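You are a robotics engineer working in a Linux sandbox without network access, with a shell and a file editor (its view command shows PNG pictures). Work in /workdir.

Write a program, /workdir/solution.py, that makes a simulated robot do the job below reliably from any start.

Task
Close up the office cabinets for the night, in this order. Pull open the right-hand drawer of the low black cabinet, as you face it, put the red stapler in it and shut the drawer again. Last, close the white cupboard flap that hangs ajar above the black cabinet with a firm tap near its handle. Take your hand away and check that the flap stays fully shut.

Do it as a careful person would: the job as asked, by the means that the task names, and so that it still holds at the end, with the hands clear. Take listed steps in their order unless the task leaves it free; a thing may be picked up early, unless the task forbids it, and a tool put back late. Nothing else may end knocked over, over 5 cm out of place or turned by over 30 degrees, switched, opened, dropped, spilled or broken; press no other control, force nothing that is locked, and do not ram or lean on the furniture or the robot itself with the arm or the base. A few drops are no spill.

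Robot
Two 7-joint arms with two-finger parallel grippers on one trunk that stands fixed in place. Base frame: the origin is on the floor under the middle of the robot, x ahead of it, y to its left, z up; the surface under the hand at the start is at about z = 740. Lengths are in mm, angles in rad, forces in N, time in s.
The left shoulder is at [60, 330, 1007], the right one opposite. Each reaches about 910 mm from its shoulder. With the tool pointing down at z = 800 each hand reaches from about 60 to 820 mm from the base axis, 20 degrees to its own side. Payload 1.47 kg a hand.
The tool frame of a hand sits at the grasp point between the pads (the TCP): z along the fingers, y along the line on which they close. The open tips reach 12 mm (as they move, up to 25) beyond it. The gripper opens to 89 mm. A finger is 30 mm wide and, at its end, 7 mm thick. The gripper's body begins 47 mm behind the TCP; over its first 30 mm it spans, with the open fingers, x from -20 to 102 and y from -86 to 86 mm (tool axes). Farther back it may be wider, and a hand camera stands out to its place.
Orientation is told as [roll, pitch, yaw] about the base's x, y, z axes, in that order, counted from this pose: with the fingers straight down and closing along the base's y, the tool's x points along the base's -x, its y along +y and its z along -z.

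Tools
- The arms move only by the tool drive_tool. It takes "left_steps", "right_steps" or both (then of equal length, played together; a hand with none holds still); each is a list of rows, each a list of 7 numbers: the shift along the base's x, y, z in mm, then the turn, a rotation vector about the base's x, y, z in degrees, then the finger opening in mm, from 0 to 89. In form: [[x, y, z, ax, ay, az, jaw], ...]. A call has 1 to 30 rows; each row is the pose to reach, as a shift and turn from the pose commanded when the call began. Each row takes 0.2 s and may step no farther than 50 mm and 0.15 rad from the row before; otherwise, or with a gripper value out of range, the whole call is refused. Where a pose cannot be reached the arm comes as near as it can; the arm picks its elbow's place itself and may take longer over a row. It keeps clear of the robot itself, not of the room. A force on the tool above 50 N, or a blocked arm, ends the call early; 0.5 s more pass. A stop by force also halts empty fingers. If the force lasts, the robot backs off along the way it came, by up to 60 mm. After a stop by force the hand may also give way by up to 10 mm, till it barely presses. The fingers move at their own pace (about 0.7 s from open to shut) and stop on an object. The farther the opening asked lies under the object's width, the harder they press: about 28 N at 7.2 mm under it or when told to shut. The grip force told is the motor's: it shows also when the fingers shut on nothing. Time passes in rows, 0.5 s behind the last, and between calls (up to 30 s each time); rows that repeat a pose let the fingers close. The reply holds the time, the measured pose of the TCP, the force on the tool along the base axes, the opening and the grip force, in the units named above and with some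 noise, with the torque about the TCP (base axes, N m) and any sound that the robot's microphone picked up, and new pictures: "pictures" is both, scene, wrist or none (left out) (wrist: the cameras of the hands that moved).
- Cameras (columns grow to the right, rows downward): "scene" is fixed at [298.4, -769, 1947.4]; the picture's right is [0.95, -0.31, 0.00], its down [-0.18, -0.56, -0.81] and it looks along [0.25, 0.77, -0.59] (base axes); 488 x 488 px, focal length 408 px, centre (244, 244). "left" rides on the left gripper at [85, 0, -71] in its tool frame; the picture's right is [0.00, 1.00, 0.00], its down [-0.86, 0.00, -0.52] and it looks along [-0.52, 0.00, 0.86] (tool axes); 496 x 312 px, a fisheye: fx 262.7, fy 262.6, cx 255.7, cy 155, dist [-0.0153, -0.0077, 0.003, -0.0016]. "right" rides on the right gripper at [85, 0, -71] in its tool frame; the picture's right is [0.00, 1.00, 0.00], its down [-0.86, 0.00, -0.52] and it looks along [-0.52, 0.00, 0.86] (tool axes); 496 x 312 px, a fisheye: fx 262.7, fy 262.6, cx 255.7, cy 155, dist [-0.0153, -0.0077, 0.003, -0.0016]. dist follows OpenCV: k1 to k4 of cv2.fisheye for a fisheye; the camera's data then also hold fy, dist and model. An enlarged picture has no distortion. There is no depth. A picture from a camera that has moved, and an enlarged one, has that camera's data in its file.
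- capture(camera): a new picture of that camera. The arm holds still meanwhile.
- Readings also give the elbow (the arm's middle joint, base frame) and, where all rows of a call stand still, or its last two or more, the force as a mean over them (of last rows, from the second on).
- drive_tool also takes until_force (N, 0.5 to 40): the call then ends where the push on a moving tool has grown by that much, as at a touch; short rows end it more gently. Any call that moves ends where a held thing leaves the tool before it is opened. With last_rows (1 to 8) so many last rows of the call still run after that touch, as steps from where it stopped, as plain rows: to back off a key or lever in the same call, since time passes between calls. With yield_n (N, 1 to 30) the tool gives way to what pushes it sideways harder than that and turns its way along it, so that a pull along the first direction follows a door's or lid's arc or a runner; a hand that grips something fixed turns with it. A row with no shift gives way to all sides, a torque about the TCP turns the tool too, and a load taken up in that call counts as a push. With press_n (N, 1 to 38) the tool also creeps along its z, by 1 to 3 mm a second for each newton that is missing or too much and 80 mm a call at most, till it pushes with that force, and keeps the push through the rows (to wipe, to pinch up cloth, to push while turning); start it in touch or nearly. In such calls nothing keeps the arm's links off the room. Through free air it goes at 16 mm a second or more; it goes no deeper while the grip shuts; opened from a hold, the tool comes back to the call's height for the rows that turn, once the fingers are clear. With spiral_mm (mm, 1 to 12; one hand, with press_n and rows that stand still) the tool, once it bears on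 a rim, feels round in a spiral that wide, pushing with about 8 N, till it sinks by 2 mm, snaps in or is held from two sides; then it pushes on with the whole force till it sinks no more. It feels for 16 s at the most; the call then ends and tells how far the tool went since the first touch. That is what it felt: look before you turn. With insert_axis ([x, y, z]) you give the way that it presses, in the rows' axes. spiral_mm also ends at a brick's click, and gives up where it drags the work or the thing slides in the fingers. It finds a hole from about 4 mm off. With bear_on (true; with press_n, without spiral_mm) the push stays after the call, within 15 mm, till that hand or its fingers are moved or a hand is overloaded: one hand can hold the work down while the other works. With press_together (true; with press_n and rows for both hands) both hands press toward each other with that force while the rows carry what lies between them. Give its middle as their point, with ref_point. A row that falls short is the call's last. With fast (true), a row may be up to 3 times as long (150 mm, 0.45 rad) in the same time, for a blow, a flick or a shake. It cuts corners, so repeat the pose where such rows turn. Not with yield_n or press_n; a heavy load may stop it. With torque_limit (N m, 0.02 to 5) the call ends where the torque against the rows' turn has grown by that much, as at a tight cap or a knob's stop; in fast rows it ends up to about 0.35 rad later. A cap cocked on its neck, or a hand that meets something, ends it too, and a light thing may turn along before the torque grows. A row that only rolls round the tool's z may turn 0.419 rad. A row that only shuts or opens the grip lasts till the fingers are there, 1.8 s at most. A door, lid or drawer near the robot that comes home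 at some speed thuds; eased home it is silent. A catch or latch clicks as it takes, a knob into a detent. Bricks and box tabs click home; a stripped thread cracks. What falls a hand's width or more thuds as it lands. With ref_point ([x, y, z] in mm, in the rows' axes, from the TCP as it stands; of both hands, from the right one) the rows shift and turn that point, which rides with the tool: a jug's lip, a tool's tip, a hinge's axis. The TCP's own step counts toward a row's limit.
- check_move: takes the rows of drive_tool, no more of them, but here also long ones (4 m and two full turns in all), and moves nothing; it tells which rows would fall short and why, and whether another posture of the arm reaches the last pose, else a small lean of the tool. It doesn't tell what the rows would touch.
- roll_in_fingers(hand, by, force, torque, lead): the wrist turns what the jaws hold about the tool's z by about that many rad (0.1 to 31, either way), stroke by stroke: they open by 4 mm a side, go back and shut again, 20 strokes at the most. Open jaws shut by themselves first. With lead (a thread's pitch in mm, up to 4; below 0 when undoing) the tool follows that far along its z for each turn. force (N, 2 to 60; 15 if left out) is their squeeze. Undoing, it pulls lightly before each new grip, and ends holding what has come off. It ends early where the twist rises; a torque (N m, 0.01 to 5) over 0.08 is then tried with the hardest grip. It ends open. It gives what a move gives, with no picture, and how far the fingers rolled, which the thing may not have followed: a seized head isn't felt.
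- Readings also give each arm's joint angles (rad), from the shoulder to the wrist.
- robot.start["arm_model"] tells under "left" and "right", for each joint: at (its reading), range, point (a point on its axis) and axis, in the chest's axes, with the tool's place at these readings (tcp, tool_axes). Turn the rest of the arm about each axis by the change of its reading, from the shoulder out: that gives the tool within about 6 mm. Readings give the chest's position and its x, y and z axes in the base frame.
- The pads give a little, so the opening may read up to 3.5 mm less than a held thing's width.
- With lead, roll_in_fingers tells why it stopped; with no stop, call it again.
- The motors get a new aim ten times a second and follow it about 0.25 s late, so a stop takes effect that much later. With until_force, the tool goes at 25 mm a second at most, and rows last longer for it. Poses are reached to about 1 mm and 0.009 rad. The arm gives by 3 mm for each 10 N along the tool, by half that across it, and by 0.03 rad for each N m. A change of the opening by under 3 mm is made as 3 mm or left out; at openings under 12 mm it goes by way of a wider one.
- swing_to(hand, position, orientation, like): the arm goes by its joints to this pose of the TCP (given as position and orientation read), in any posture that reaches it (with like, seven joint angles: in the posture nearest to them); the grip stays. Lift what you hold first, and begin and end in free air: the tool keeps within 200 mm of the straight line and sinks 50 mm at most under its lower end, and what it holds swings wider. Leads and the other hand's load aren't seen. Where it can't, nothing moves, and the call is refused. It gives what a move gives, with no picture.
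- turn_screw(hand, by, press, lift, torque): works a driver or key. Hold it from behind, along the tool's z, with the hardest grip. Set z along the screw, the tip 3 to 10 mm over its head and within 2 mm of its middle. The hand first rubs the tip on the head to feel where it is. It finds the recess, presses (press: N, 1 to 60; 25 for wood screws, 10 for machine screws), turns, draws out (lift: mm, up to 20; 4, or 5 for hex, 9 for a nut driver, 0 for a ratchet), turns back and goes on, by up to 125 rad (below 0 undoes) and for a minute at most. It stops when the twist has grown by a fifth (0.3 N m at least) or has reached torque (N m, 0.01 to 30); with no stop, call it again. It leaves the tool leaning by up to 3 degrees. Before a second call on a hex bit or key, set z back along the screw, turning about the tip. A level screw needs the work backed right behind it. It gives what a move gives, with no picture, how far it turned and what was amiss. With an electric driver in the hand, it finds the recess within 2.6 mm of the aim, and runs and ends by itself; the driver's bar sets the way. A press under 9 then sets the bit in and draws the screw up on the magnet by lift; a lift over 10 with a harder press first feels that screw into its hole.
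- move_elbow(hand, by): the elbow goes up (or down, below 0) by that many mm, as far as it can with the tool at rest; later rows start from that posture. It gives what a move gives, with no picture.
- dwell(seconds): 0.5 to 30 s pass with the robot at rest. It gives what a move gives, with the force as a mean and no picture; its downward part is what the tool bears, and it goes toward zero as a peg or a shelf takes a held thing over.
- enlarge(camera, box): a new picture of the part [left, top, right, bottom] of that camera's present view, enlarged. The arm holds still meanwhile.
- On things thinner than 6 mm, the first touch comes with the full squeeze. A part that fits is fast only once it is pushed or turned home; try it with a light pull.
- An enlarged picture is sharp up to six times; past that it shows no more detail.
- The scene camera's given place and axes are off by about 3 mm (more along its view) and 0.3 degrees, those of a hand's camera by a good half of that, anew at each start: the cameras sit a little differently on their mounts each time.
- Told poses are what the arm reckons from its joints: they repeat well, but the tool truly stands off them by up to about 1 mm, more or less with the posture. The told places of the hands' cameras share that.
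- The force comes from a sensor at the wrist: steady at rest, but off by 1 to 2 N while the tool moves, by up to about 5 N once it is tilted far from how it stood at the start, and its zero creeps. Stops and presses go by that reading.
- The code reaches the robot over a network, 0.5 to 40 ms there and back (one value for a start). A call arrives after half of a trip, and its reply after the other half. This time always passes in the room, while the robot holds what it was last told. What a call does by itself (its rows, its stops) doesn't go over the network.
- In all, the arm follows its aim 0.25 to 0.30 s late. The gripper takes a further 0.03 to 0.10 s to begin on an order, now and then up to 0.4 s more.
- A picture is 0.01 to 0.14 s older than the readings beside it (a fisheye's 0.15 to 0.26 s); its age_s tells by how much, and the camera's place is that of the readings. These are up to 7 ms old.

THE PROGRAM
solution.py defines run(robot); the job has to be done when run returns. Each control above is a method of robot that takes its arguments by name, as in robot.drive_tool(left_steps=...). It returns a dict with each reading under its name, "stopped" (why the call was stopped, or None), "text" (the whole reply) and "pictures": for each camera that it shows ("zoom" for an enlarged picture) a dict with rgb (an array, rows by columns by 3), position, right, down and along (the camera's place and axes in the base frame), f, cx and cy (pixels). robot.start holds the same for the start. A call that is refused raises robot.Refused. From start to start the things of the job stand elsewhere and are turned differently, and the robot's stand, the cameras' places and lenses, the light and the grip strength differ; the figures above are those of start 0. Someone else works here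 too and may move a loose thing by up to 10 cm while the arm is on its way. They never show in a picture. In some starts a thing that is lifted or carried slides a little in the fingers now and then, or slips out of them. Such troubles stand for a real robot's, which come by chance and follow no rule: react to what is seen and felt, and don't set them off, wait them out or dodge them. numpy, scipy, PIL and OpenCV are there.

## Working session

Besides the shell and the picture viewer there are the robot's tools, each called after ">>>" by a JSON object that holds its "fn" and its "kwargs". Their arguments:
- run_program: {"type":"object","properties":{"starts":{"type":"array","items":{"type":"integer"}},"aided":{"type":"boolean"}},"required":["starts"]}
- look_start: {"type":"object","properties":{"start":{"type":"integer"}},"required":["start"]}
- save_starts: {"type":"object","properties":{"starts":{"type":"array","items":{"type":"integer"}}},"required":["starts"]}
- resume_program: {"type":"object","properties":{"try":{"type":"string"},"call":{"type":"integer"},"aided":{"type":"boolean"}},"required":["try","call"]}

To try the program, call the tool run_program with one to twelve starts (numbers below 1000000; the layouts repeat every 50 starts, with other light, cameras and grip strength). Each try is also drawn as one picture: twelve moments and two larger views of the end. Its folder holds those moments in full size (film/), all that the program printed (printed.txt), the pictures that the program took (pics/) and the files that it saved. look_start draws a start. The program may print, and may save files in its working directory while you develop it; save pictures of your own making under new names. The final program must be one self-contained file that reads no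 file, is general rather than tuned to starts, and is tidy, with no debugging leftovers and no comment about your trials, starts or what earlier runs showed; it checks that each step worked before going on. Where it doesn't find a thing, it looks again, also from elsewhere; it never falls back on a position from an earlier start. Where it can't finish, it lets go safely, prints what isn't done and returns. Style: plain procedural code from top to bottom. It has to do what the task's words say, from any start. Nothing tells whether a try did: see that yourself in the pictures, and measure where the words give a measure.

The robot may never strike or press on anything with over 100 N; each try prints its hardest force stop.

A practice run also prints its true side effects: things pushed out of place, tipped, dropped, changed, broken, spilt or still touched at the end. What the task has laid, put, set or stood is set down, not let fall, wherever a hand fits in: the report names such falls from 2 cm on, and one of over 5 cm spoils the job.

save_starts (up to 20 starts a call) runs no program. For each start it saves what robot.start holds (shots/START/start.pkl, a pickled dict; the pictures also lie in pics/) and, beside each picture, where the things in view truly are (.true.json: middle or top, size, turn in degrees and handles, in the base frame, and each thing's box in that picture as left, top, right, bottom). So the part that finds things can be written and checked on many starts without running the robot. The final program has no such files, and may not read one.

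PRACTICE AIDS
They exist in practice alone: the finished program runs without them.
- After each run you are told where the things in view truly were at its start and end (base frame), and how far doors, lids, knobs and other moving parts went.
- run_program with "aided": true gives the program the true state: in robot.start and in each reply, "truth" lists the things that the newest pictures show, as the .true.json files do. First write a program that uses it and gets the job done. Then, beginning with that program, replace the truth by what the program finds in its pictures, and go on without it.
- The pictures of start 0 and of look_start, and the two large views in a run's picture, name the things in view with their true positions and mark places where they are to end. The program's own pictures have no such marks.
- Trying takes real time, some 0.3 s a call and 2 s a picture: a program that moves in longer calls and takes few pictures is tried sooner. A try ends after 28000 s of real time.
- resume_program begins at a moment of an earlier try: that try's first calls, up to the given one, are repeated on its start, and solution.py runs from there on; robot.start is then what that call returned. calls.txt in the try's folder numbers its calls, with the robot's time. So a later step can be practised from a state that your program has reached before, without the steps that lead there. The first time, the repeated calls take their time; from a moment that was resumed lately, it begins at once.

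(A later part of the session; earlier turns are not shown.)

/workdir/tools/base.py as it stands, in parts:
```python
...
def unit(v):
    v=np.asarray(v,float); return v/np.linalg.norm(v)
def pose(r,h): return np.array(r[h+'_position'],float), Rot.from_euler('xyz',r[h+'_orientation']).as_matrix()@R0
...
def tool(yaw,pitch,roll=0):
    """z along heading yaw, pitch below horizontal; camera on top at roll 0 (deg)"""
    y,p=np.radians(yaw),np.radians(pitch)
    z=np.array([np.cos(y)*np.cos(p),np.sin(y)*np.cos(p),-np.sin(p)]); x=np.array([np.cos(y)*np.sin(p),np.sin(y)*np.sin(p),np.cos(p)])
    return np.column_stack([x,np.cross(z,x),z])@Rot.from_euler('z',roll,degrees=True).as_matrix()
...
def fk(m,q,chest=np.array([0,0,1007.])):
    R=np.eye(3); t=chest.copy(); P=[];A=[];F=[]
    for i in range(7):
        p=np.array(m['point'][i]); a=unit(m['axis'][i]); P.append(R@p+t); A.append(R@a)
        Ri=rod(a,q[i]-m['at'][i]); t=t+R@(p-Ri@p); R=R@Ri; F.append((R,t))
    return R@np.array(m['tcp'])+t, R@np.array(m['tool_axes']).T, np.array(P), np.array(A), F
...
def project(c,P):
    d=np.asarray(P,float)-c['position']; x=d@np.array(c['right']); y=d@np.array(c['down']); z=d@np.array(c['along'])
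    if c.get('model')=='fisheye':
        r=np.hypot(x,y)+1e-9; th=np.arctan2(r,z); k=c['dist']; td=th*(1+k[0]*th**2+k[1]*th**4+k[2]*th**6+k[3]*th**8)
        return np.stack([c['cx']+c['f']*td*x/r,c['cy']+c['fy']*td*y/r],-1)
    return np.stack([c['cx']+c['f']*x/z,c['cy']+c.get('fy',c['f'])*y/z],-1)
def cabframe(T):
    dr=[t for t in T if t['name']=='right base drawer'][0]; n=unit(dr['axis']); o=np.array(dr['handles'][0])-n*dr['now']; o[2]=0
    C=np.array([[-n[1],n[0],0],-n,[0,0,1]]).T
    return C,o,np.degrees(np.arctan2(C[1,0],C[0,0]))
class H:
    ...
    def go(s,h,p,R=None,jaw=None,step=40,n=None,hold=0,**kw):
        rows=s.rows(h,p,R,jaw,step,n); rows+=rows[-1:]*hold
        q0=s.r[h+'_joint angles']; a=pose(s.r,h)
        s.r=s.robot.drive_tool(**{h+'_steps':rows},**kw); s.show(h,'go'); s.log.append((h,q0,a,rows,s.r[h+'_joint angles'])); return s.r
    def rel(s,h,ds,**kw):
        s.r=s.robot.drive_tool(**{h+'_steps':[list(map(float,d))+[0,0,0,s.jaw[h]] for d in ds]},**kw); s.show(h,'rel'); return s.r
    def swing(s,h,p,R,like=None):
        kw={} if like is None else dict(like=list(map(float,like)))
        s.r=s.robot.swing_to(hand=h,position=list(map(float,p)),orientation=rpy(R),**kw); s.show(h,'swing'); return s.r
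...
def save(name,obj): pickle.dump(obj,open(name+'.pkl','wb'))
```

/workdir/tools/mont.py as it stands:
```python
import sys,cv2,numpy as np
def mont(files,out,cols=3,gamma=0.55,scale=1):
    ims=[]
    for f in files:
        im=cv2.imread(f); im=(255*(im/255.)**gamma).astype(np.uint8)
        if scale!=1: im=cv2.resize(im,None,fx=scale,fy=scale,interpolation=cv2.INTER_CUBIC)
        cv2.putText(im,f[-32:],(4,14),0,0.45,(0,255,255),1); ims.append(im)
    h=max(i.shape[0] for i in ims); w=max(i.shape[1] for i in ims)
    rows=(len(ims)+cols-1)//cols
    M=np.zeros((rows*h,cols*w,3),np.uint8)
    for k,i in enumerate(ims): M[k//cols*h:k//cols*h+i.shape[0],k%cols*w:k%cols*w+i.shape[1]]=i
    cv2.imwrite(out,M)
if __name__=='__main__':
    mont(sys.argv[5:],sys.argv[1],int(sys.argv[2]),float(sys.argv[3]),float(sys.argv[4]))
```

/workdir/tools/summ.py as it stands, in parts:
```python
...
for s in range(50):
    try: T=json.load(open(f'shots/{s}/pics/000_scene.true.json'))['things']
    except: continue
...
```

>>> {"fn": "run_program", "kwargs": {"starts": [0], "aided": true}}

```text
start 0: the program ran to its end; ended at 36 s after 20 calls; force stops 0; side effects: none; picture: runs/008_start0/film.png
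truly, at the start (base frame, mm): right base drawer middle [864.0, 174.0, 841.0], slid to 0.0 (shut 0.0, open 374.0); stapler middle [824.0, 18.0, 971.0], turned 133.0 degrees; right cupboard flap middle [687.0, 285.0, 1580.0], turned to 20.0 degrees (shut 0.0, open 85.0); price list middle [544.0, 375.0, 959.0], turned 39.0 degrees; colour meter middle [442.0, -397.0, 855.0], turned -105.0 degrees; service log middle [283.0, 636.0, 961.0], turned 45.0 degrees; hole punch lever middle [710.0, 252.0, 1013.0], turned to -0.0 degrees (shut 0.0, open 16.0)
truly, at the end (base frame, mm): right base drawer middle [864.0, 174.0, 841.0], slid to 0.0 (shut 0.0, open 374.0); stapler middle [824.0, 18.0, 971.0], turned 133.0 degrees; right cupboard flap middle [737.0, 336.0, 1571.0], turned to -0.0 degrees (shut 0.0, open 85.0); colour meter middle [442.0, -397.0, 855.0], turned -105.0 degrees
truly, parts that move: right base drawer slides from 0 (shut) to 374 (open) mm: 0 at the start, 0 to 0 on the way, 0 at the end; right cupboard flap turns from 0 (shut) to 85 (open) degrees: 20 at the start, -0 to 20 on the way, -0 at the end; hole punch lever turns from 0 (shut) to 16 (open) degrees: -0 at the start, -0 to -0 on the way, -0 at the end; stapler arm turns from 0 (shut) to 9 (open) degrees: -0 at the start, -0 to -0 on the way, -0 at the end
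11, -0.833, 1.232, -1.162, 0.726, 1.157] stop None [] [('right bas', 0.0), ('right cup', 6.0)]
[-215.668  166.594 1487.7  ]
rel t 17.9 p [685.9, 300.9, 1487.2] F [-14.8, -11.1, 0.0] w 0.0 q [0.963, 0.119, -0.836, 1.227, -1.15, 0.712, 1.155] stop None [] [('right bas', 0.0), ('right cup', 5.2)]
[-215.668  170.271 1487.2  ]
rel t 19.2 p [688.6, 303.9, 1487.0] F [-15.1, -10.9, 0.6] w 0.0 q [0.949, 0.127, -0.84, 1.222, -1.134, 0.698, 1.15] stop None [] [('right bas', 0.0), ('right cup', 4.5)]
[-215.88   174.302 1487.   ]
rel t 20.6 p [691.3, 306.7, 1486.6] F [-14.7, -11.6, 0.3] w 0.0 q [0.934, 0.138, -0.841, 1.215, -1.117, 0.684, 1.141] stop None [] [('right bas', 0.0), ('right cup', 3.8)]
[-215.95   178.191 1486.6  ]
rel t 22.0 p [694.0, 309.0, 1486.4] F [-15.0, -11.0, 0.9] w 0.0 q [0.92, 0.147, -0.843, 1.21, -1.105, 0.672, 1.14] stop None [] [('right bas', 0.0), ('right cup', 3.1)]
[-215.668  181.726 1486.4  ]
rel t 23.3 p [696.7, 311.8, 1486.3] F [-14.9, -11.7, 1.2] w 0.0 q [0.906, 0.157, -0.845, 1.203, -1.087, 0.66, 1.131] stop None [] [('right bas', 0.0), ('right cup', 2.4)]
[-215.738  185.616 1486.3  ]
rel t 24.7 p [699.1, 314.2, 1486.1] F [-15.7, -12.0, 2.2] w 0.0 q [0.892, 0.166, -0.846, 1.196, -1.073, 0.648, 1.127] stop None [] [('right bas', 0.0), ('right cup', 1.7)]
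[-215.738  189.01  1486.1  ]
rel t 26.0 p [701.9, 317.0, 1486.1] F [-15.4, -12.1, 1.9] w 0.0 q [0.874, 0.176, -0.846, 1.189, -1.054, 0.635, 1.117] stop None [] [('right bas', 0.0), ('right cup', 1.0)]
[-215.738  192.969 1486.1  ]
rel t 27.4 p [705.1, 320.1, 1485.8] F [-16.6, -12.1, 2.2] w 0.0 q [0.86, 0.187, -0.848, 1.183, -1.045, 0.62, 1.119] stop None [] [('right bas', 0.0), ('right cup', 0.2)]
[-215.668  197.424 1485.8  ]
rel t 28.8 p [705.6, 320.7, 1485.7] F [-21.6, -13.7, 1.8] w 0.0 q [0.855, 0.19, -0.85, 1.182, -1.044, 0.614, 1.119] stop None [] [('right bas', 0.0), ('right cup', -0.0)]
[-215.738  198.202 1485.7  ]
rel t 30.1 p [705.6, 320.8, 1485.7] F [-30.3, -16.8, -1.5] w 0.0 q [0.852, 0.192, -0.848, 1.18, -1.037, 0.613, 1.115] stop None [] [('right bas', 0.0), ('right cup', -0.0)]
[-215.809  198.273 1485.7  ]
rel t 31.5 p [705.7, 320.8, 1485.7] F [-40.8, -19.9, -4.3] w 0.0 q [0.848, 0.194, -0.846, 1.178, -1.033, 0.611, 1.112] stop None [] [('right bas', 0.0), ('right cup', -0.0)]
[-215.738  198.343 1485.7  ]
rel t 33.0 p [622.7, 243.3, 1502.0] F [0.8, -0.6, -0.2] w 0.0 q [1.159, -0.049, -0.675, 1.314, -1.421, 1.025, 1.223] stop None [] [('right bas', 0.0), ('right cup', -0.0)]
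```

```bash
cd /workdir; head -9 runs/008_start0/printed.txt | sed 's/ q \[[^]]*\]//' | cut -c1-130
```

```text
swing t 5.0 p [506.0, 28.3, 1149.6] F [0.3, 0.0, 0.1] w 88.8 stop None [] [('right bas', 0.0), ('right cup', 20.0)]
go t 7.0 p [477.1, 126.7, 1400.5] F [0.9, -0.7, -0.3] w 0.0 stop None [] [('right bas', 0.0), ('right cup', 20.0)]
go t 8.9 p [591.2, 211.7, 1509.8] F [0.8, -0.4, -0.2] w 0.0 stop None [] [('right bas', 0.0), ('right cup', 20.0)]
rel t 12.1 p [628.1, 247.9, 1501.5] F [0.4, -0.5, -0.2] w 0.0 stop stopped in row 4 (left hand): the force on the tool changed by 
[-219.062   91.924 1501.5  ]
rel t 13.8 p [678.4, 293.3, 1488.2] F [-12.7, -9.5, -1.6] w 0.0 stop None [] [('right bas', 0.0), ('right cup', 7.2)]
rel t 15.2 p [680.7, 295.5, 1487.9] F [-14.7, -10.2, -1.2] w 0.0 stop None [] [('right bas', 0.0), ('right cup', 6.7)]
[-215.526  162.776 1487.9  ]
rel t 16.5 p [683.3, 298.3, 1487.7] F [-15.2, -10.9, -1.6] w 0.0 stop None [] [('right bas', 0.0), ('right cup', 6.0)]
```

```bash
cd /workdir; cat > tmp/e4.py <<'E'
def run(robot):
    h=H(robot); C,o,ya=cabframe(robot.start['truth']); W=lambda *p:C@np.array(p,float)+o
    h.swing('left',W(-150,-150,1150),tool(ya+50,35),[1.585,-0.286,-0.656,2.058,-1.185,1.029,1.507])
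    R=tool(ya+75,0)
    h.go('left',W(-240,-100,1400),R,jaw=0)
    a=np.array([-220,221-300*np.sin(.349),1778-300*np.cos(.349)]); b=np.array([-220,221,1478.]); d=C@unit(b-a)
    h.go('left',W(*a)-d*60,R,hold=2)
    # contact after 35, shut after 141
    V=[[147,147,0],[75,147,147,50,0],[50,100,147,147,100,50,0],[120,150,30,0],[141,0]]
    v=V[int(robot.start['pictures']['scene']['f']*10)%1+K(robot)]
    print(v)
    h.rel('left',[d*k for k in v],fast=True,pictures='wrist')
    print((pose(h.r,'left')[0]-o)@C)
def K(robot):
    return {408.4:0,408.5:1,555.8:2,390.9:3,409.4:4}[robot.start['pictures']['scene']['f']]
E
cat tools/base.py tmp/e4.py > solution.py
```

```text
(no output)
```

>>> {"fn": "run_program", "kwargs": {"starts": [0,2,6,8,9], "aided": true}}

```text
start 0: the program ran to its end; ended at 10 s after 4 calls; force stops 0; side effects: none; picture: runs/009_start0/film.png
truly, at the start (base frame, mm): right base drawer middle [864.0, 174.0, 841.0], slid to 0.0 (shut 0.0, open 374.0); stapler middle [824.0, 18.0, 971.0], turned 133.0 degrees; right cupboard flap middle [687.0, 285.0, 1580.0], turned to 20.0 degrees (shut 0.0, open 85.0); price list middle [544.0, 375.0, 959.0], turned 39.0 degrees; colour meter middle [442.0, -397.0, 855.0], turned -105.0 degrees; service log middle [283.0, 636.0, 961.0], turned 45.0 degrees; hole punch lever middle [710.0, 252.0, 1013.0], turned to -0.0 degrees (shut 0.0, open 16.0)
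truly, at the end (base frame, mm): right base drawer middle [864.0, 174.0, 841.0], slid to 0.0 (shut 0.0, open 374.0); stapler middle [824.0, 18.0, 971.0], turned 133.0 degrees; right cupboard flap middle [734.0, 332.0, 1571.0], turned to 1.3 degrees (shut 0.0, open 85.0); colour meter middle [442.0, -397.0, 855.0], turned -105.0 degrees
truly, parts that move: right base drawer slides from 0 (shut) to 374 (open) mm: 0 at the start, 0 to 0 on the way, 0 at the end; right cupboard flap turns from 0 (shut) to 85 (open) degrees: 20 at the start, 1.3 to 20 on the way, 1.3 at the end; hole punch lever turns from 0 (shut) to 16 (open) degrees: -0 at the start, -0 to -0 on the way, -0 at the end; stapler arm turns from 0 (shut) to 9 (open) degrees: -0 at the start, -0 to -0 on the way, -0 at the end
swing t 5.0 p [506.0, 28.3, 1149.6] F [0.3, 0.0, 0.1] w 88.8 q [1.45, -0.265, -0.548, 2.065, -1.148, 0.988, 1.492] stop None [] [('right bas', 0.0), ('right cup', 20.0)]
go t 7.0 p [477.1, 126.7, 1400.5] F [0.9, -0.7, -0.3] w 0.0 q [1.349, -0.286, -0.26, 1.798, -1.644, 1.621, 1.518] stop None [] [('right bas', 0.0), ('right cup', 20.0)]
go t 8.9 p [604.9, 225.4, 1506.5] F [0.7, -0.3, -0.2] w 0.0 q [1.243, -0.068, -0.67, 1.312, -1.454, 1.114, 1.222] stop None [] [('right bas', 0.0), ('right cup', 20.0)]
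[147, 147, 0]
rel t 10.2 p [604.7, 230.8, 1507.8] F [1.0, 1.1, 0.8] w 0.0 q [1.278, -0.08, -0.705, 1.318, -1.464, 1.11, 1.222] stop None [] [('right bas', 0.0), ('right cup', 1.3)]
[-223.516   63.286 1507.8  ]

start 2: the program ran to its end; ended at 11 s after 4 calls; force stops 0; side effects: none; picture: runs/009_start2/film.png
truly, at the start (base frame, mm): right base drawer middle [864.0, 174.0, 841.0], slid to 0.0 (shut 0.0, open 374.0); stapler middle [850.0, 146.0, 971.0], turned -47.0 degrees; right cupboard flap middle [687.0, 285.0, 1580.0], turned to 20.0 degrees (shut 0.0, open 85.0); price list middle [544.0, 375.0, 959.0], turned 39.0 degrees; colour meter middle [442.0, -397.0, 855.0], turned -105.0 degrees; service log middle [283.0, 636.0, 961.0], turned 45.0 degrees; hole punch lever middle [710.0, 252.0, 1013.0], turned to -0.0 degrees (shut 0.0, open 16.0)
truly, at the end (base frame, mm): right base drawer middle [864.0, 174.0, 841.0], slid to 0.0 (shut 0.0, open 374.0); stapler middle [850.0, 146.0, 971.0], turned -47.0 degrees; right cupboard flap middle [733.0, 332.0, 1571.0], turned to 1.6 degrees (shut 0.0, open 85.0); colour meter middle [442.0, -397.0, 855.0], turned -105.0 degrees
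truly, parts that move: right base drawer slides from 0 (shut) to 374 (open) mm: 0 at the start, 0 to 0 on the way, 0 at the end; right cupboard flap turns from 0 (shut) to 85 (open) degrees: 20 at the start, 1.6 to 20 on the way, 1.6 at the end; hole punch lever turns from 0 (shut) to 16 (open) degrees: -0 at the start, -0 to -0 on the way, -0 at the end; stapler arm turns from 0 (shut) to 9 (open) degrees: -0 at the start, -0 to -0 on the way, -0 at the end
swing t 5.0 p [505.9, 28.2, 1149.6] F [-0.1, 1.1, -0.5] w 88.8 q [1.456, -0.262, -0.552, 2.061, -1.148, 0.993, 1.492] stop None [] [('right bas', 0.0), ('right cup', 20.0)]
go t 7.2 p [477.3, 127.1, 1400.7] F [-0.5, 1.0, -0.4] w 0.0 q [1.356, -0.293, -0.267, 1.801, -1.648, 1.616, 1.518] stop None [] [('right bas', 0.0), ('right cup', 20.0)]
go t 9.1 p [604.5, 225.7, 1506.0] F [-0.6, 1.1, -0.6] w 0.0 q [1.244, -0.077, -0.67, 1.321, -1.457, 1.108, 1.22] stop None [] [('right bas', 0.0), ('right cup', 20.0)]
[75, 147, 147, 50, 0]
rel t 10.7 p [604.8, 225.8, 1505.6] F [-0.3, 1.4, -1.1] w 0.0 q [1.265, -0.077, -0.688, 1.319, -1.461, 1.112, 1.222] stop None [] [('right bas', 0.0), ('right cup', 1.6)]
[-219.91    59.821 1505.6  ]

start 6: the program ran to its end; ended at 11 s after 4 calls; force stops 0; side effects: none; picture: runs/009_start6/film.png
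truly, at the start (base frame, mm): right base drawer middle [864.0, 174.0, 841.0], slid to 0.0 (shut 0.0, open 374.0); stapler middle [843.0, 143.0, 971.0], turned 14.0 degrees; right cupboard flap middle [687.0, 285.0, 1580.0], turned to 20.0 degrees (shut 0.0, open 85.0); price list middle [544.0, 375.0, 959.0], turned 39.0 degrees; colour meter middle [442.0, -397.0, 855.0], turned -105.0 degrees; service log middle [283.0, 636.0, 961.0], turned 45.0 degrees; hole punch lever middle [710.0, 252.0, 1013.0], turned to -0.0 degrees (shut 0.0, open 16.0)
truly, at the end (base frame, mm): right base drawer middle [864.0, 174.0, 841.0], slid to 0.0 (shut 0.0, open 374.0); stapler middle [843.0, 143.0, 971.0], turned 14.0 degrees; right cupboard flap middle [733.0, 332.0, 1571.0], turned to 1.6 degrees (shut 0.0, open 85.0); colour meter middle [442.0, -397.0, 855.0], turned -105.0 degrees
truly, parts that move: right base drawer slides from 0 (shut) to 374 (open) mm: 0 at the start, 0 to 0 on the way, 0 at the end; right cupboard flap turns from 0 (shut) to 85 (open) degrees: 20 at the start, 1.6 to 20 on the way, 1.6 at the end; hole punch lever turns from 0 (shut) to 16 (open) degrees: -0 at the start, -0 to -0 on the way, -0 at the end; stapler arm turns from 0 (shut) to 9 (open) degrees: -0 at the start, -0 to -0 on the way, -0 at the end
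swing t 5.0 p [505.6, 28.1, 1150.4] F [0.3, -0.4, 0.2] w 88.7 q [1.45, -0.264, -0.546, 2.061, -1.148, 0.995, 1.491] stop None [] [('right bas', 0.0), ('right cup', 20.0)]
go t 7.1 p [477.7, 126.7, 1399.8] F [0.8, 0.2, -0.3] w 0.0 q [1.367, -0.29, -0.276, 1.798, -1.646, 1.621, 1.52] stop None [] [('right bas', 0.0), ('right cup', 20.0)]
go t 9.1 p [604.0, 225.6, 1506.5] F [0.6, -0.3, -0.1] w 0.0 q [1.194, -0.073, -0.621, 1.323, -1.461, 1.107, 1.229] stop None [] [('right bas', 0.0), ('right cup', 20.0)]
[50, 100, 147, 147, 100, 50, 0]
rel t 11.0 p [604.6, 227.7, 1506.6] F [1.2, -0.1, 0.1] w 0.0 q [1.3, -0.084, -0.717, 1.325, -1.477, 1.114, 1.23] stop None [] [('right bas', 0.0), ('right cup', 1.6)]
[-221.395   61.023 1506.6  ]

start 8: the program ran to its end; ended at 10 s after 4 calls; force stops 1, the hardest at 50 N; side effects: none; picture: runs/009_start8/film.png
truly, at the start (base frame, mm): right base drawer middle [864.0, 174.0, 841.0], slid to 0.0 (shut 0.0, open 374.0); stapler middle [822.0, 45.0, 971.0], turned -176.0 degrees; right cupboard flap middle [687.0, 285.0, 1580.0], turned to 20.0 degrees (shut 0.0, open 85.0); price list middle [544.0, 375.0, 959.0], turned 39.0 degrees; colour meter middle [442.0, -397.0, 855.0], turned -105.0 degrees; service log middle [283.0, 636.0, 961.0], turned 45.0 degrees; hole punch lever middle [710.0, 252.0, 1013.0], turned to -0.0 degrees (shut 0.0, open 16.0)
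truly, at the end (base frame, mm): right base drawer middle [864.0, 174.0, 841.0], slid to 0.0 (shut 0.0, open 374.0); stapler middle [822.0, 45.0, 971.0], turned -176.0 degrees; right cupboard flap middle [693.0, 291.0, 1578.0], turned to 17.7 degrees (shut 0.0, open 85.0); colour meter middle [442.0, -397.0, 855.0], turned -105.0 degrees
truly, parts that move: right base drawer slides from 0 (shut) to 374 (open) mm: 0 at the start, 0 to 0 on the way, 0 at the end; right cupboard flap turns from 0 (shut) to 85 (open) degrees: 20 at the start, 17.7 to 20 on the way, 17.7 at the end; hole punch lever turns from 0 (shut) to 16 (open) degrees: -0 at the start, -0 to -0 on the way, -0 at the end; stapler arm turns from 0 (shut) to 9 (open) degrees: -0 at the start, -0 to -0 on the way, -0 at the end
swing t 5.0 p [506.0, 27.6, 1150.2] F [-0.3, 0.1, -0.6] w 89.0 q [1.497, -0.267, -0.585, 2.058, -1.161, 1.005, 1.496] stop None [] [('right bas', 0.0), ('right cup', 20.0)]
go t 7.1 p [477.3, 127.9, 1400.1] F [-0.6, 0.7, -0.6] w 0.0 q [1.349, -0.291, -0.26, 1.799, -1.642, 1.62, 1.525] stop None [] [('right bas', 0.0), ('right cup', 20.0)]
go t 9.1 p [604.5, 224.7, 1506.5] F [-0.6, 0.2, -0.9] w 0.0 q [1.237, -0.073, -0.661, 1.319, -1.461, 1.11, 1.222] stop None [] [('right bas', 0.0), ('right cup', 20.0)]
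[120, 150, 30, 0]
rel t 9.9 p [631.5, 245.7, 1499.4] F [-0.9, 0.6, -0.8] w 0.0 q [1.175, -0.023, -0.731, 1.297, -1.389, 0.991, 1.216] stop stopped in row 2 (left hand): the force on the tool passed its limit at 50 N (the readings are from after the stop); the commanded pose is now the measured one ['stops so far: 1, the hardest at 50 N', 'stopped in row 2 (left hand): the force on the tool passed its limit at 50 N (the readings are from after the stop); the commanded pose is now the measured one'] [('right bas', 0.0), ('right cup', 17.7)]
[-215.102   92.772 1499.4  ]

start 9: the program ran to its end; ended at 10 s after 4 calls; force stops 0; side effects: none; picture: runs/009_start9/film.png
truly, at the start (base frame, mm): right base drawer middle [864.0, 174.0, 841.0], slid to 0.0 (shut 0.0, open 374.0); stapler middle [870.0, 132.0, 971.0], turned 133.0 degrees; right cupboard flap middle [687.0, 285.0, 1580.0], turned to 20.0 degrees (shut 0.0, open 85.0); price list middle [544.0, 375.0, 959.0], turned 39.0 degrees; colour meter middle [442.0, -397.0, 855.0], turned -105.0 degrees; service log middle [283.0, 636.0, 961.0], turned 45.0 degrees; hole punch lever middle [710.0, 252.0, 1013.0], turned to -0.0 degrees (shut 0.0, open 16.0)
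truly, at the end (base frame, mm): right base drawer middle [864.0, 174.0, 841.0], slid to 0.0 (shut 0.0, open 374.0); stapler middle [870.0, 132.0, 971.0], turned 133.0 degrees; right cupboard flap middle [719.0, 318.0, 1572.0], turned to 7.1 degrees (shut 0.0, open 85.0); colour meter middle [442.0, -397.0, 855.0], turned -105.0 degrees
truly, parts that move: right base drawer slides from 0 (shut) to 374 (open) mm: 0 at the start, 0 to 0 on the way, 0 at the end; right cupboard flap turns from 0 (shut) to 85 (open) degrees: 20 at the start, 7.1 to 20 on the way, 7.1 at the end; hole punch lever turns from 0 (shut) to 16 (open) degrees: -0 at the start, -0 to -0 on the way, -0 at the end; stapler arm turns from 0 (shut) to 9 (open) degrees: -0 at the start, -0 to -0 on the way, -0 at the end
swing t 5.0 p [506.0, 27.6, 1149.8] F [0.3, -0.1, 0.1] w 88.8 q [1.459, -0.26, -0.555, 2.058, -1.147, 0.997, 1.487] stop None [] [('right bas', 0.0), ('right cup', 20.0)]
go t 7.0 p [477.2, 127.8, 1400.2] F [0.8, -0.1, -0.5] w 0.0 q [1.356, -0.291, -0.267, 1.805, -1.653, 1.621, 1.525] stop None [] [('right bas', 0.0), ('right cup', 20.0)]
go t 9.0 p [604.5, 224.9, 1506.6] F [0.5, -0.2, 0.0] w 0.0 q [1.258, -0.075, -0.681, 1.318, -1.457, 1.108, 1.222] stop None [] [('right bas', 0.0), ('right cup', 20.0)]
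[141, 0]
rel t 10.1 p [604.0, 229.4, 1508.1] F [0.3, 1.6, 1.1] w 0.0 q [1.272, -0.082, -0.696, 1.319, -1.466, 1.108, 1.223] stop None [] [('right bas', 0.0), ('right cup', 7.1)]
[-223.021   61.801 1508.1  ]
```

```bash
cd /workdir; cat > tmp/e5.py <<'E'
def run(robot):
    h=H(robot); C,o,ya=cabframe(robot.start['truth']); W=lambda *p:C@np.array(p,float)+o
    sc=robot.start['pictures']['scene']; pics={}
    def zoom(name,P,half):
        u,v=project(sc,P); r=robot.enlarge(camera='scene',box=[int(max(0,u-half)),int(max(0,v-half)),int(min(488,u+half)),int(min(488,v+half))])
        pics[name]=(r['pictures']['zoom'],h.r['left_joint angles'],pose(h.r,'left'))
    p,R=pose(h.r,'right'); T=Rot.from_euler('z',-50,degrees=True).as_matrix(); S=np.array([60,-330,0.])
    h.go('right',T@(p-S)+S,T@R,pictures='both')
    zoom('start',np.array([200,400,1200.]),100)
    h.swing('left',W(-150,-150,1150),tool(ya+50,35),[1.585,-0.286,-0.656,2.058,-1.185,1.029,1.507])
    p=W(-50,-250,1050); v=unit(p-sc['position']); z=unit(np.cross(v,[0,0,1])); x=np.cross(z,v)
    R=np.column_stack([x,np.cross(z,x),z])
    h.go('left',p+z*120,R); zoom('side',p-z*30,70); zoom('arm1',p-z*300,150)
    R=R@Rot.from_euler('z',90,degrees=True).as_matrix()
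    h.go('left',p+z*120,R); zoom('top',p-z*30,70)
    h.go('left',p+z*120,R,jaw=38,hold=3); zoom('top38',p+z*60,45)
    h.go('left',W(60,-130,1000),tool(ya+80,-10),jaw=89,pictures='wrist'); pics['st']=(robot.enlarge(camera='left',box=[150,50,400,250])['pictures']['zoom'],)
    h.go('left',W(-150,-200,1150),tool(ya-30,25),jaw=89,pictures='both'); zoom('arm2',W(-400,-200,1150),150)
    save('pics',pics)
E
cat tools/base.py tmp/e5.py > solution.py
```

```text
(no output)
```

>>> {"fn": "run_program", "kwargs": {"starts": [0], "aided": true}}

```text
start 0: the program ran to its end; ended at 24 s after 14 calls; force stops 0; side effects: none; picture: runs/010_start0/film.png
truly, at the start (base frame, mm): right base drawer middle [864.0, 174.0, 841.0], slid to 0.0 (shut 0.0, open 374.0); stapler middle [824.0, 18.0, 971.0], turned 133.0 degrees; right cupboard flap middle [687.0, 285.0, 1580.0], turned to 20.0 degrees (shut 0.0, open 85.0); price list middle [544.0, 375.0, 959.0], turned 39.0 degrees; colour meter middle [442.0, -397.0, 855.0], turned -105.0 degrees; service log middle [283.0, 636.0, 961.0], turned 45.0 degrees; hole punch lever middle [710.0, 252.0, 1013.0], turned to -0.0 degrees (shut 0.0, open 16.0)
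truly, at the end (base frame, mm): right base drawer middle [864.0, 174.0, 841.0], slid to 0.0 (shut 0.0, open 374.0); stapler middle [824.0, 18.0, 971.0], turned 133.0 degrees; right cupboard flap middle [687.0, 285.0, 1580.0], turned to 20.0 degrees (shut 0.0, open 85.0); hole punch lever middle [710.0, 252.0, 1013.0], turned to -0.0 degrees (shut 0.0, open 16.0); stapler arm middle [824.0, 19.0, 996.0], turned to -0.0 degrees (shut 0.0, open 9.0); hole punch middle [714.0, 262.0, 974.0], turned -25.0 degrees; mains cable spool middle [417.0, -785.0, 925.0], turned -135.0 degrees; price list middle [544.0, 375.0, 959.0], turned 39.0 degrees
truly, parts that move: right base drawer slides from 0 (shut) to 374 (open) mm: 0 at the start, 0 to 0 on the way, 0 at the end; right cupboard flap turns from 0 (shut) to 85 (open) degrees: 20 at the start, 20 to 20 on the way, 20 at the end; hole punch lever turns from 0 (shut) to 16 (open) degrees: -0 at the start, -0 to -0 on the way, -0 at the end; stapler arm turns from 0 (shut) to 9 (open) degrees: -0 at the start, -0 to -0 on the way, -0 at the end
go t 2.8 p [232.6, -534.1, 1229.2] F [-0.1, -0.3, 0.1] w 88.8 q [0.71, -0.923, -0.569, 1.688, -0.565, 2.208, -2.29] stop None [] [('right bas', 0.0), ('right cup', 20.0)]
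swing t 7.8 p [506.0, 28.1, 1150.4] F [0.7, -0.3, 0.1] w 88.8 q [1.478, -0.267, -0.569, 2.059, -1.154, 0.998, 1.492] stop None [] [('right bas', 0.0), ('right cup', 20.0)]
go t 11.7 p [619.2, -150.2, 1049.5] F [0.8, 0.5, -0.3] w 88.8 q [-0.038, 0.742, 1.091, 1.819, -2.602, 1.108, 3.058] stop None [] [('right bas', 0.0), ('right cup', 20.0)]
go t 14.9 p [619.8, -149.9, 1049.0] F [0.7, 0.1, -0.5] w 88.8 q [0.216, 0.55, 0.733, 1.791, -2.498, 0.976, 1.672] stop None [] [('right bas', 0.0), ('right cup', 20.0)]
go t 17.1 p [621.6, -148.9, 1051.2] F [0.8, 0.0, -0.4] w 37.5 q [0.216, 0.55, 0.733, 1.784, -2.482, 0.969, 1.658] stop None [] [('right bas', 0.0), ('right cup', 20.0)]
go t 19.4 p [668.7, -105.5, 999.6] F [1.0, -0.6, -0.5] w 88.8 q [0.717, 1.3, 0.672, 0.798, -2.342, 1.874, 1.902] stop None [] [('right bas', 0.0), ('right cup', 20.0)]
go t 23.6 p [469.5, -9.4, 1149.9] F [-0.2, -0.5, -0.6] w 88.8 q [-0.785, 0.291, 1.196, 1.765, -2.18, -0.792, 1.58] stop None [] [('right bas', 0.0), ('right cup', 20.0)]
```

```bash
cd /workdir; cat > tmp/t.py <<'E'
import sys,json; sys.path.insert(0,'tools')
from base import *
from mont import mont
st=pickle.load(open('shots/0/start.pkl','rb')); m=st['arm_model']['left']
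pics=pickle.load(open('runs/010_start0/pics.pkl','rb'))
fs=[]
for k in('side','top','top38'):
    c,q,(p,R)=pics[k]; ax=0 if k=='side' else 1
    a,z=np.meshgrid(np.arange(150,-150,-.5),np.arange(-340,60,.5),indexing='ij')
    P=p+a[...,None]*R[:,ax]+z[...,None]*R[:,2]; uv=project(c,P).astype(np.float32)
    im=cv2.remap(c['rgb'][...,::-1].copy(),uv,None,cv2.INTER_CUBIC)
    for t in range(-150,150,50): cv2.line(im,(0,300-2*t),(800,300-2*t),(0,160,0),1)
    for t in range(-300,60,50): cv2.line(im,(680+2*t,0),(680+2*t,600),(0,160,0),1)
    cv2.imwrite(f'tmp/g{k}.png',im); fs.append(f'tmp/g{k}.png')
C,o,ya=cabframe(json.load(open('shots/0/pics/000_scene.true.json'))['things'])
c=pics['st'][0]; z,a=np.meshgrid(np.arange(1075,925,-.25),np.arange(-100,100,.25),indexing='ij')
d=np.array([np.cos(np.radians(133)),np.sin(np.radians(133)),0]); n=np.array([-d[1],d[0],0])
P=np.array([824,18,0])+n*18-a[...,None]*d+z[...,None]*[0,0,1]
im=cv2.remap(c['rgb'][...,::-1].copy(),project(c,P).astype(np.float32),None,cv2.INTER_CUBIC)
for t in range(0,80,20): cv2.line(im,(0,480-4*t),(800,480-4*t),(0,160,0),1)
for t in range(-75,76,25): cv2.line(im,(400+4*t,0),(400+4*t,600),(0,160,0),1)
cv2.imwrite('tmp/gst.png',im); fs.append('tmp/gst.png')
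mont(fs,'tmp/m.png',2,0.7)
E
python3 tmp/t.py
```

```text
(no output)
```

View /workdir/tmp/m.png

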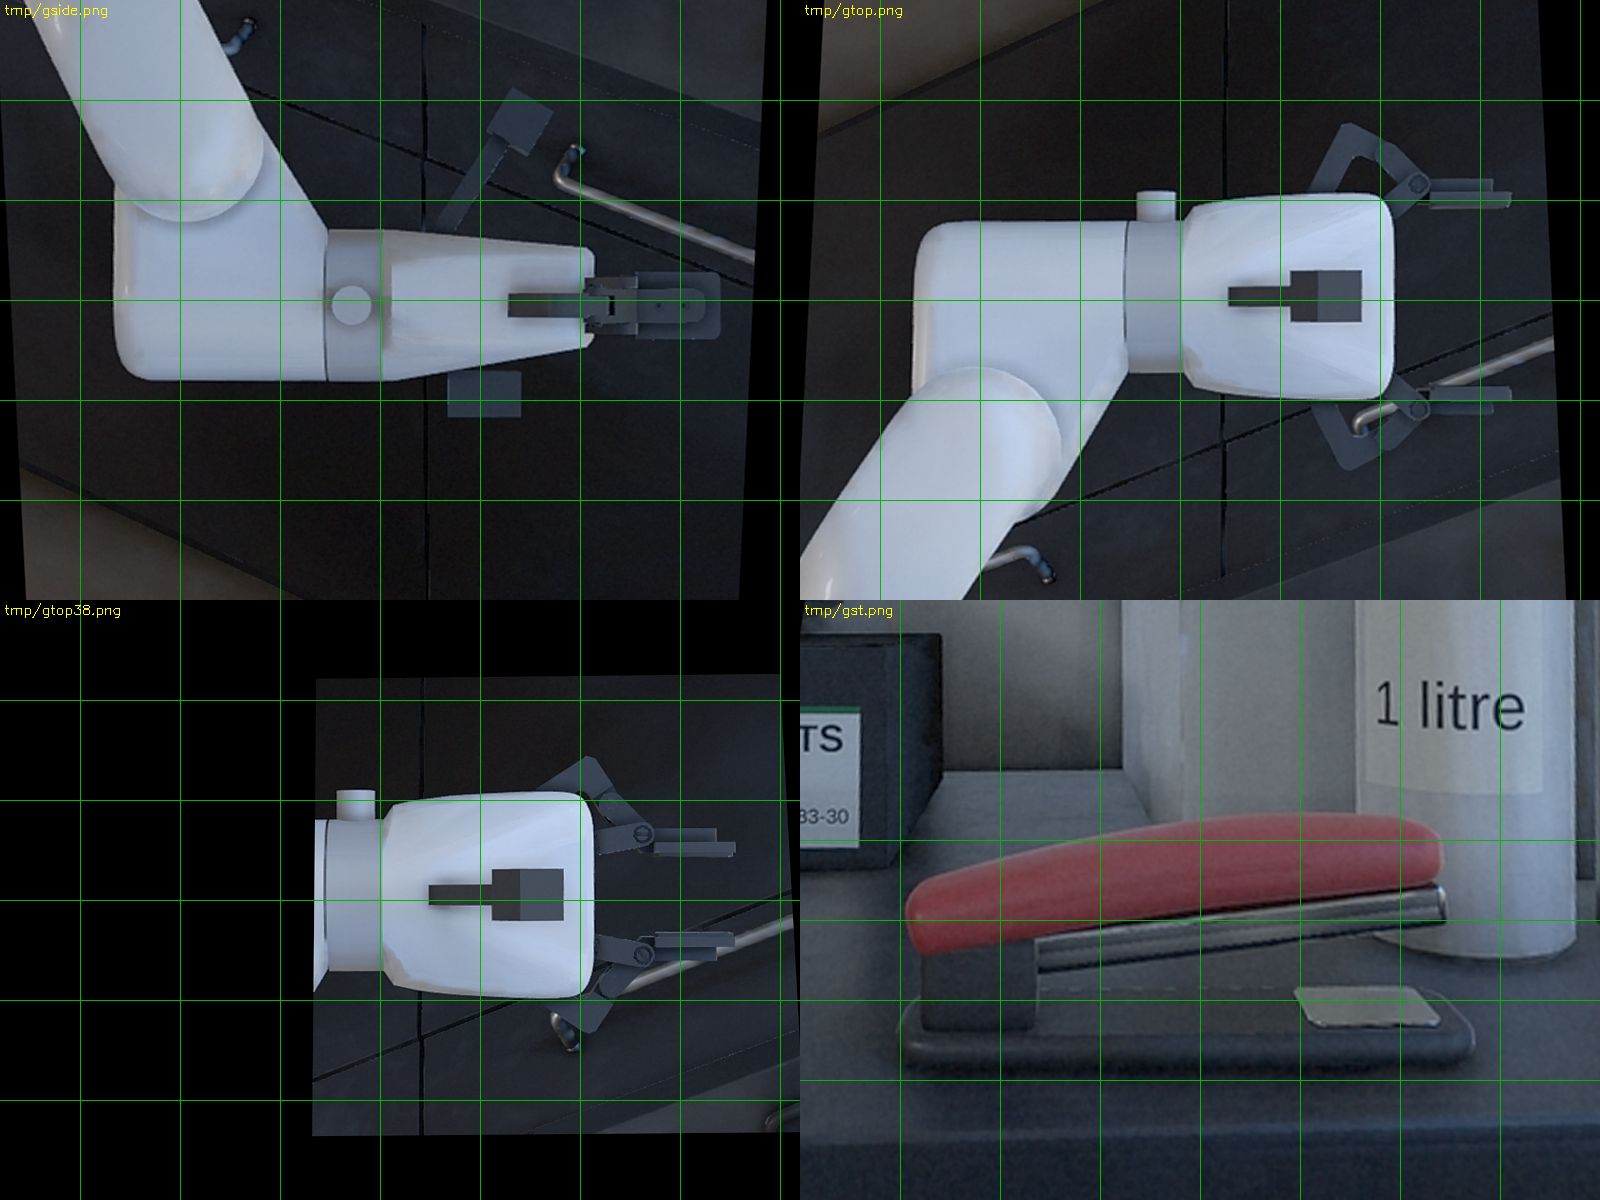

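```bash
cd /workdir; cat > tmp/t.py <<'E'
import sys,json; sys.path.insert(0,'tools')
from base import *
from mont import mont
st=pickle.load(open('shots/0/start.pkl','rb')); m=st['arm_model']['left']
pics=pickle.load(open('runs/010_start0/pics.pkl','rb'))
def spheres(q):
    p,R,P,A,F=fk(m,q); S,E,Wr=P[1],P[3],P[4]; U=P[2]; out=[]
    out+= [(S+A[1]*t,55) for t in(-20,0,20)]
    out+= [(S+(U-S)*t,55) for t in(.3,.6)]
    out+= [(E+A[3]*t,50) for t in(0,)]
    out+= [(Wr+A[4]*t,45) for t in(0,120,240)]
    return out,(S,E,Wr,A,U)
fs=[]
for k in('start','arm1','arm2'):
    c,q,(p,R)=pics[k]; im=cv2.resize(c['rgb'][...,::-1],None,fx=1.6,fy=1.6)
    sp,(S,E,Wr,A,U)=spheres(q)
    for P,r in sp:
        uv=project(c,P)*1.6; cv2.circle(im,tuple(uv.astype(int)),int(1.6*r*c['f']/((P-c['position'])@c['along'])),(0,255,0),1)
    for P,a in((S,A[1]),(E,A[3]),(Wr,A[5])):
        for t,col in((100,(0,0,255)),(-100,(255,0,0))): cv2.line(im,tuple((project(c,P)*1.6).astype(int)),tuple((project(c,P+a*t)*1.6).astype(int)),col,2)
    cv2.imwrite(f'tmp/g{k}.png',im); fs.append(f'tmp/g{k}.png')
import glob
cv2.imwrite('tmp/gr.png',np.vstack([cv2.imread(sorted(glob.glob('runs/010_start0/pics/*right.png'))[1]),cv2.imread('shots/5/pics/000_right.png')]))
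mont(fs+['tmp/gr.png'],'tmp/m.png',2,0.7)
E
python3 tmp/t.py
```

```text
(no output)
```

View /workdir/tmp/m.png

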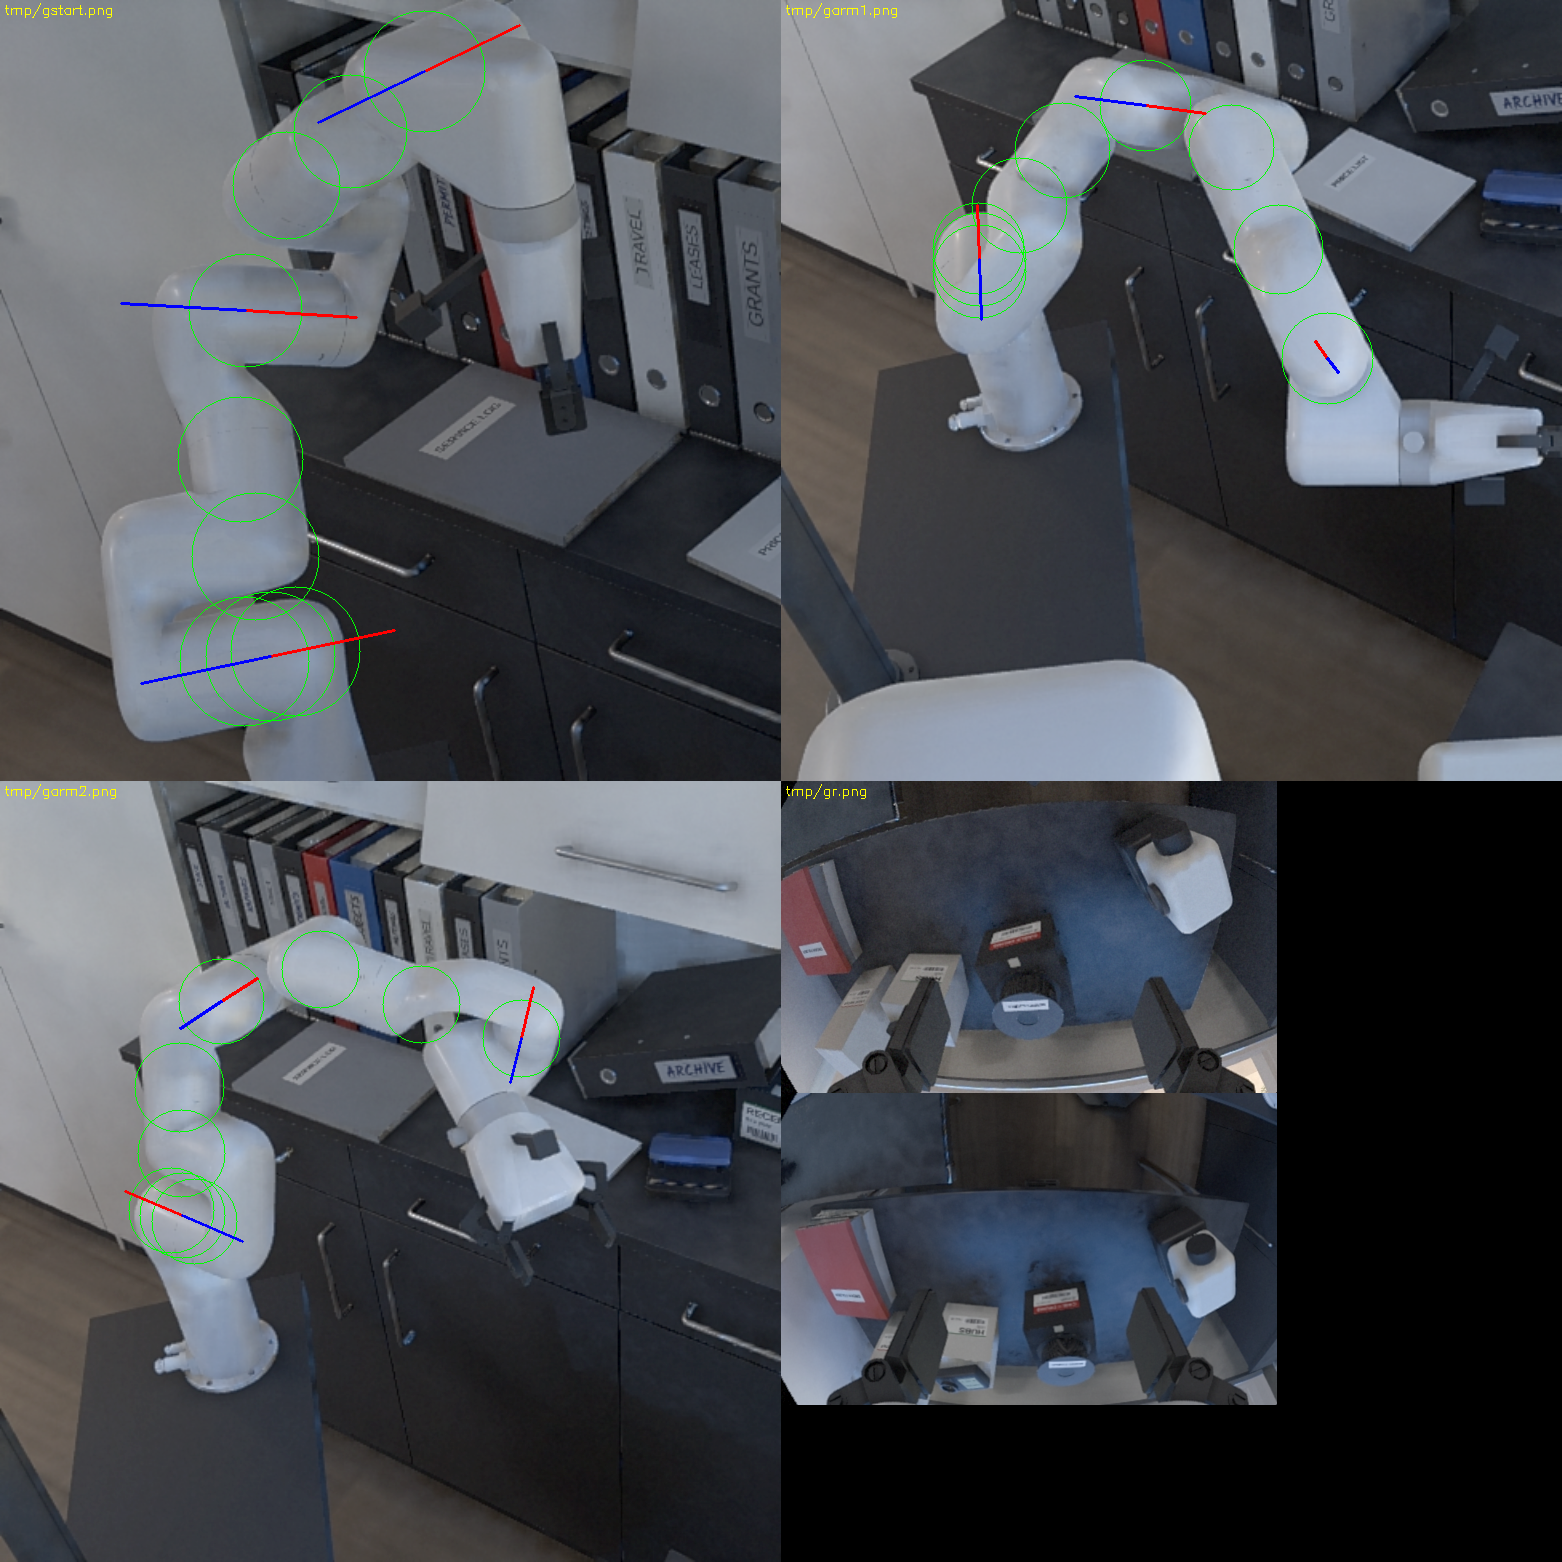

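```bash
cd /workdir; cat > tmp/t.py <<'E'
import sys,json,glob; sys.path.insert(0,'tools')
from base import *
from mont import mont
def load(f):
    c=json.load(open(f[:-4]+'.json')); c['position']=np.array(c['position']); c['rgb']=cv2.imread(f); return c
def plan(c,C,o,z,out,ax=2):
    a,b=np.meshgrid(np.arange(-1200,700,2.4),np.arange(600,-800,-2.4) if ax==2 else np.arange(1900,500,-2.4))
    P=np.stack([a,b,0*a+z],-1) if ax==2 else np.stack([a,0*a+z,b],-1)
    im=cv2.remap(c['rgb'],project(c,P@C.T+o).astype(np.float32),None,cv2.INTER_CUBIC)
    for t in range(-1200,700,200): cv2.line(im,(int((t+1200)/2.4),0),(int((t+1200)/2.4),600),(0,90,0),1); cv2.putText(im,str(t),(int((t+1200)/2.4),575),0,.4,(0,255,0))
    for t in range(0,1400,200): cv2.line(im,(0,int(t/2.4)),(800,int(t/2.4)),(0,90,0),1); cv2.putText(im,str(int(b[0,0]-t)),(0,int(t/2.4)+12),0,.4,(0,255,0))
    cv2.imwrite(out,im); return out
def fr(s): return cabframe(json.load(open(f'shots/{s}/pics/000_scene.true.json'))['things'])[:2]
fs=[plan(load('runs/004_start0/pics/008_scene.png'),*fr(0),955,'tmp/g955.png'),plan(load('runs/004_start0/pics/008_scene.png'),*fr(0),221,'tmp/gY221.png',1),
plan(load('shots/14/pics/000_scene.png'),*fr(14),740,'tmp/g740.png'),plan(load('shots/29/pics/000_scene.png'),*fr(29),30,'tmp/gY30.png',1)]
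mont(fs,'tmp/m.png',2,0.6)
E
python3 tmp/t.py
```

```text
(no output)
```

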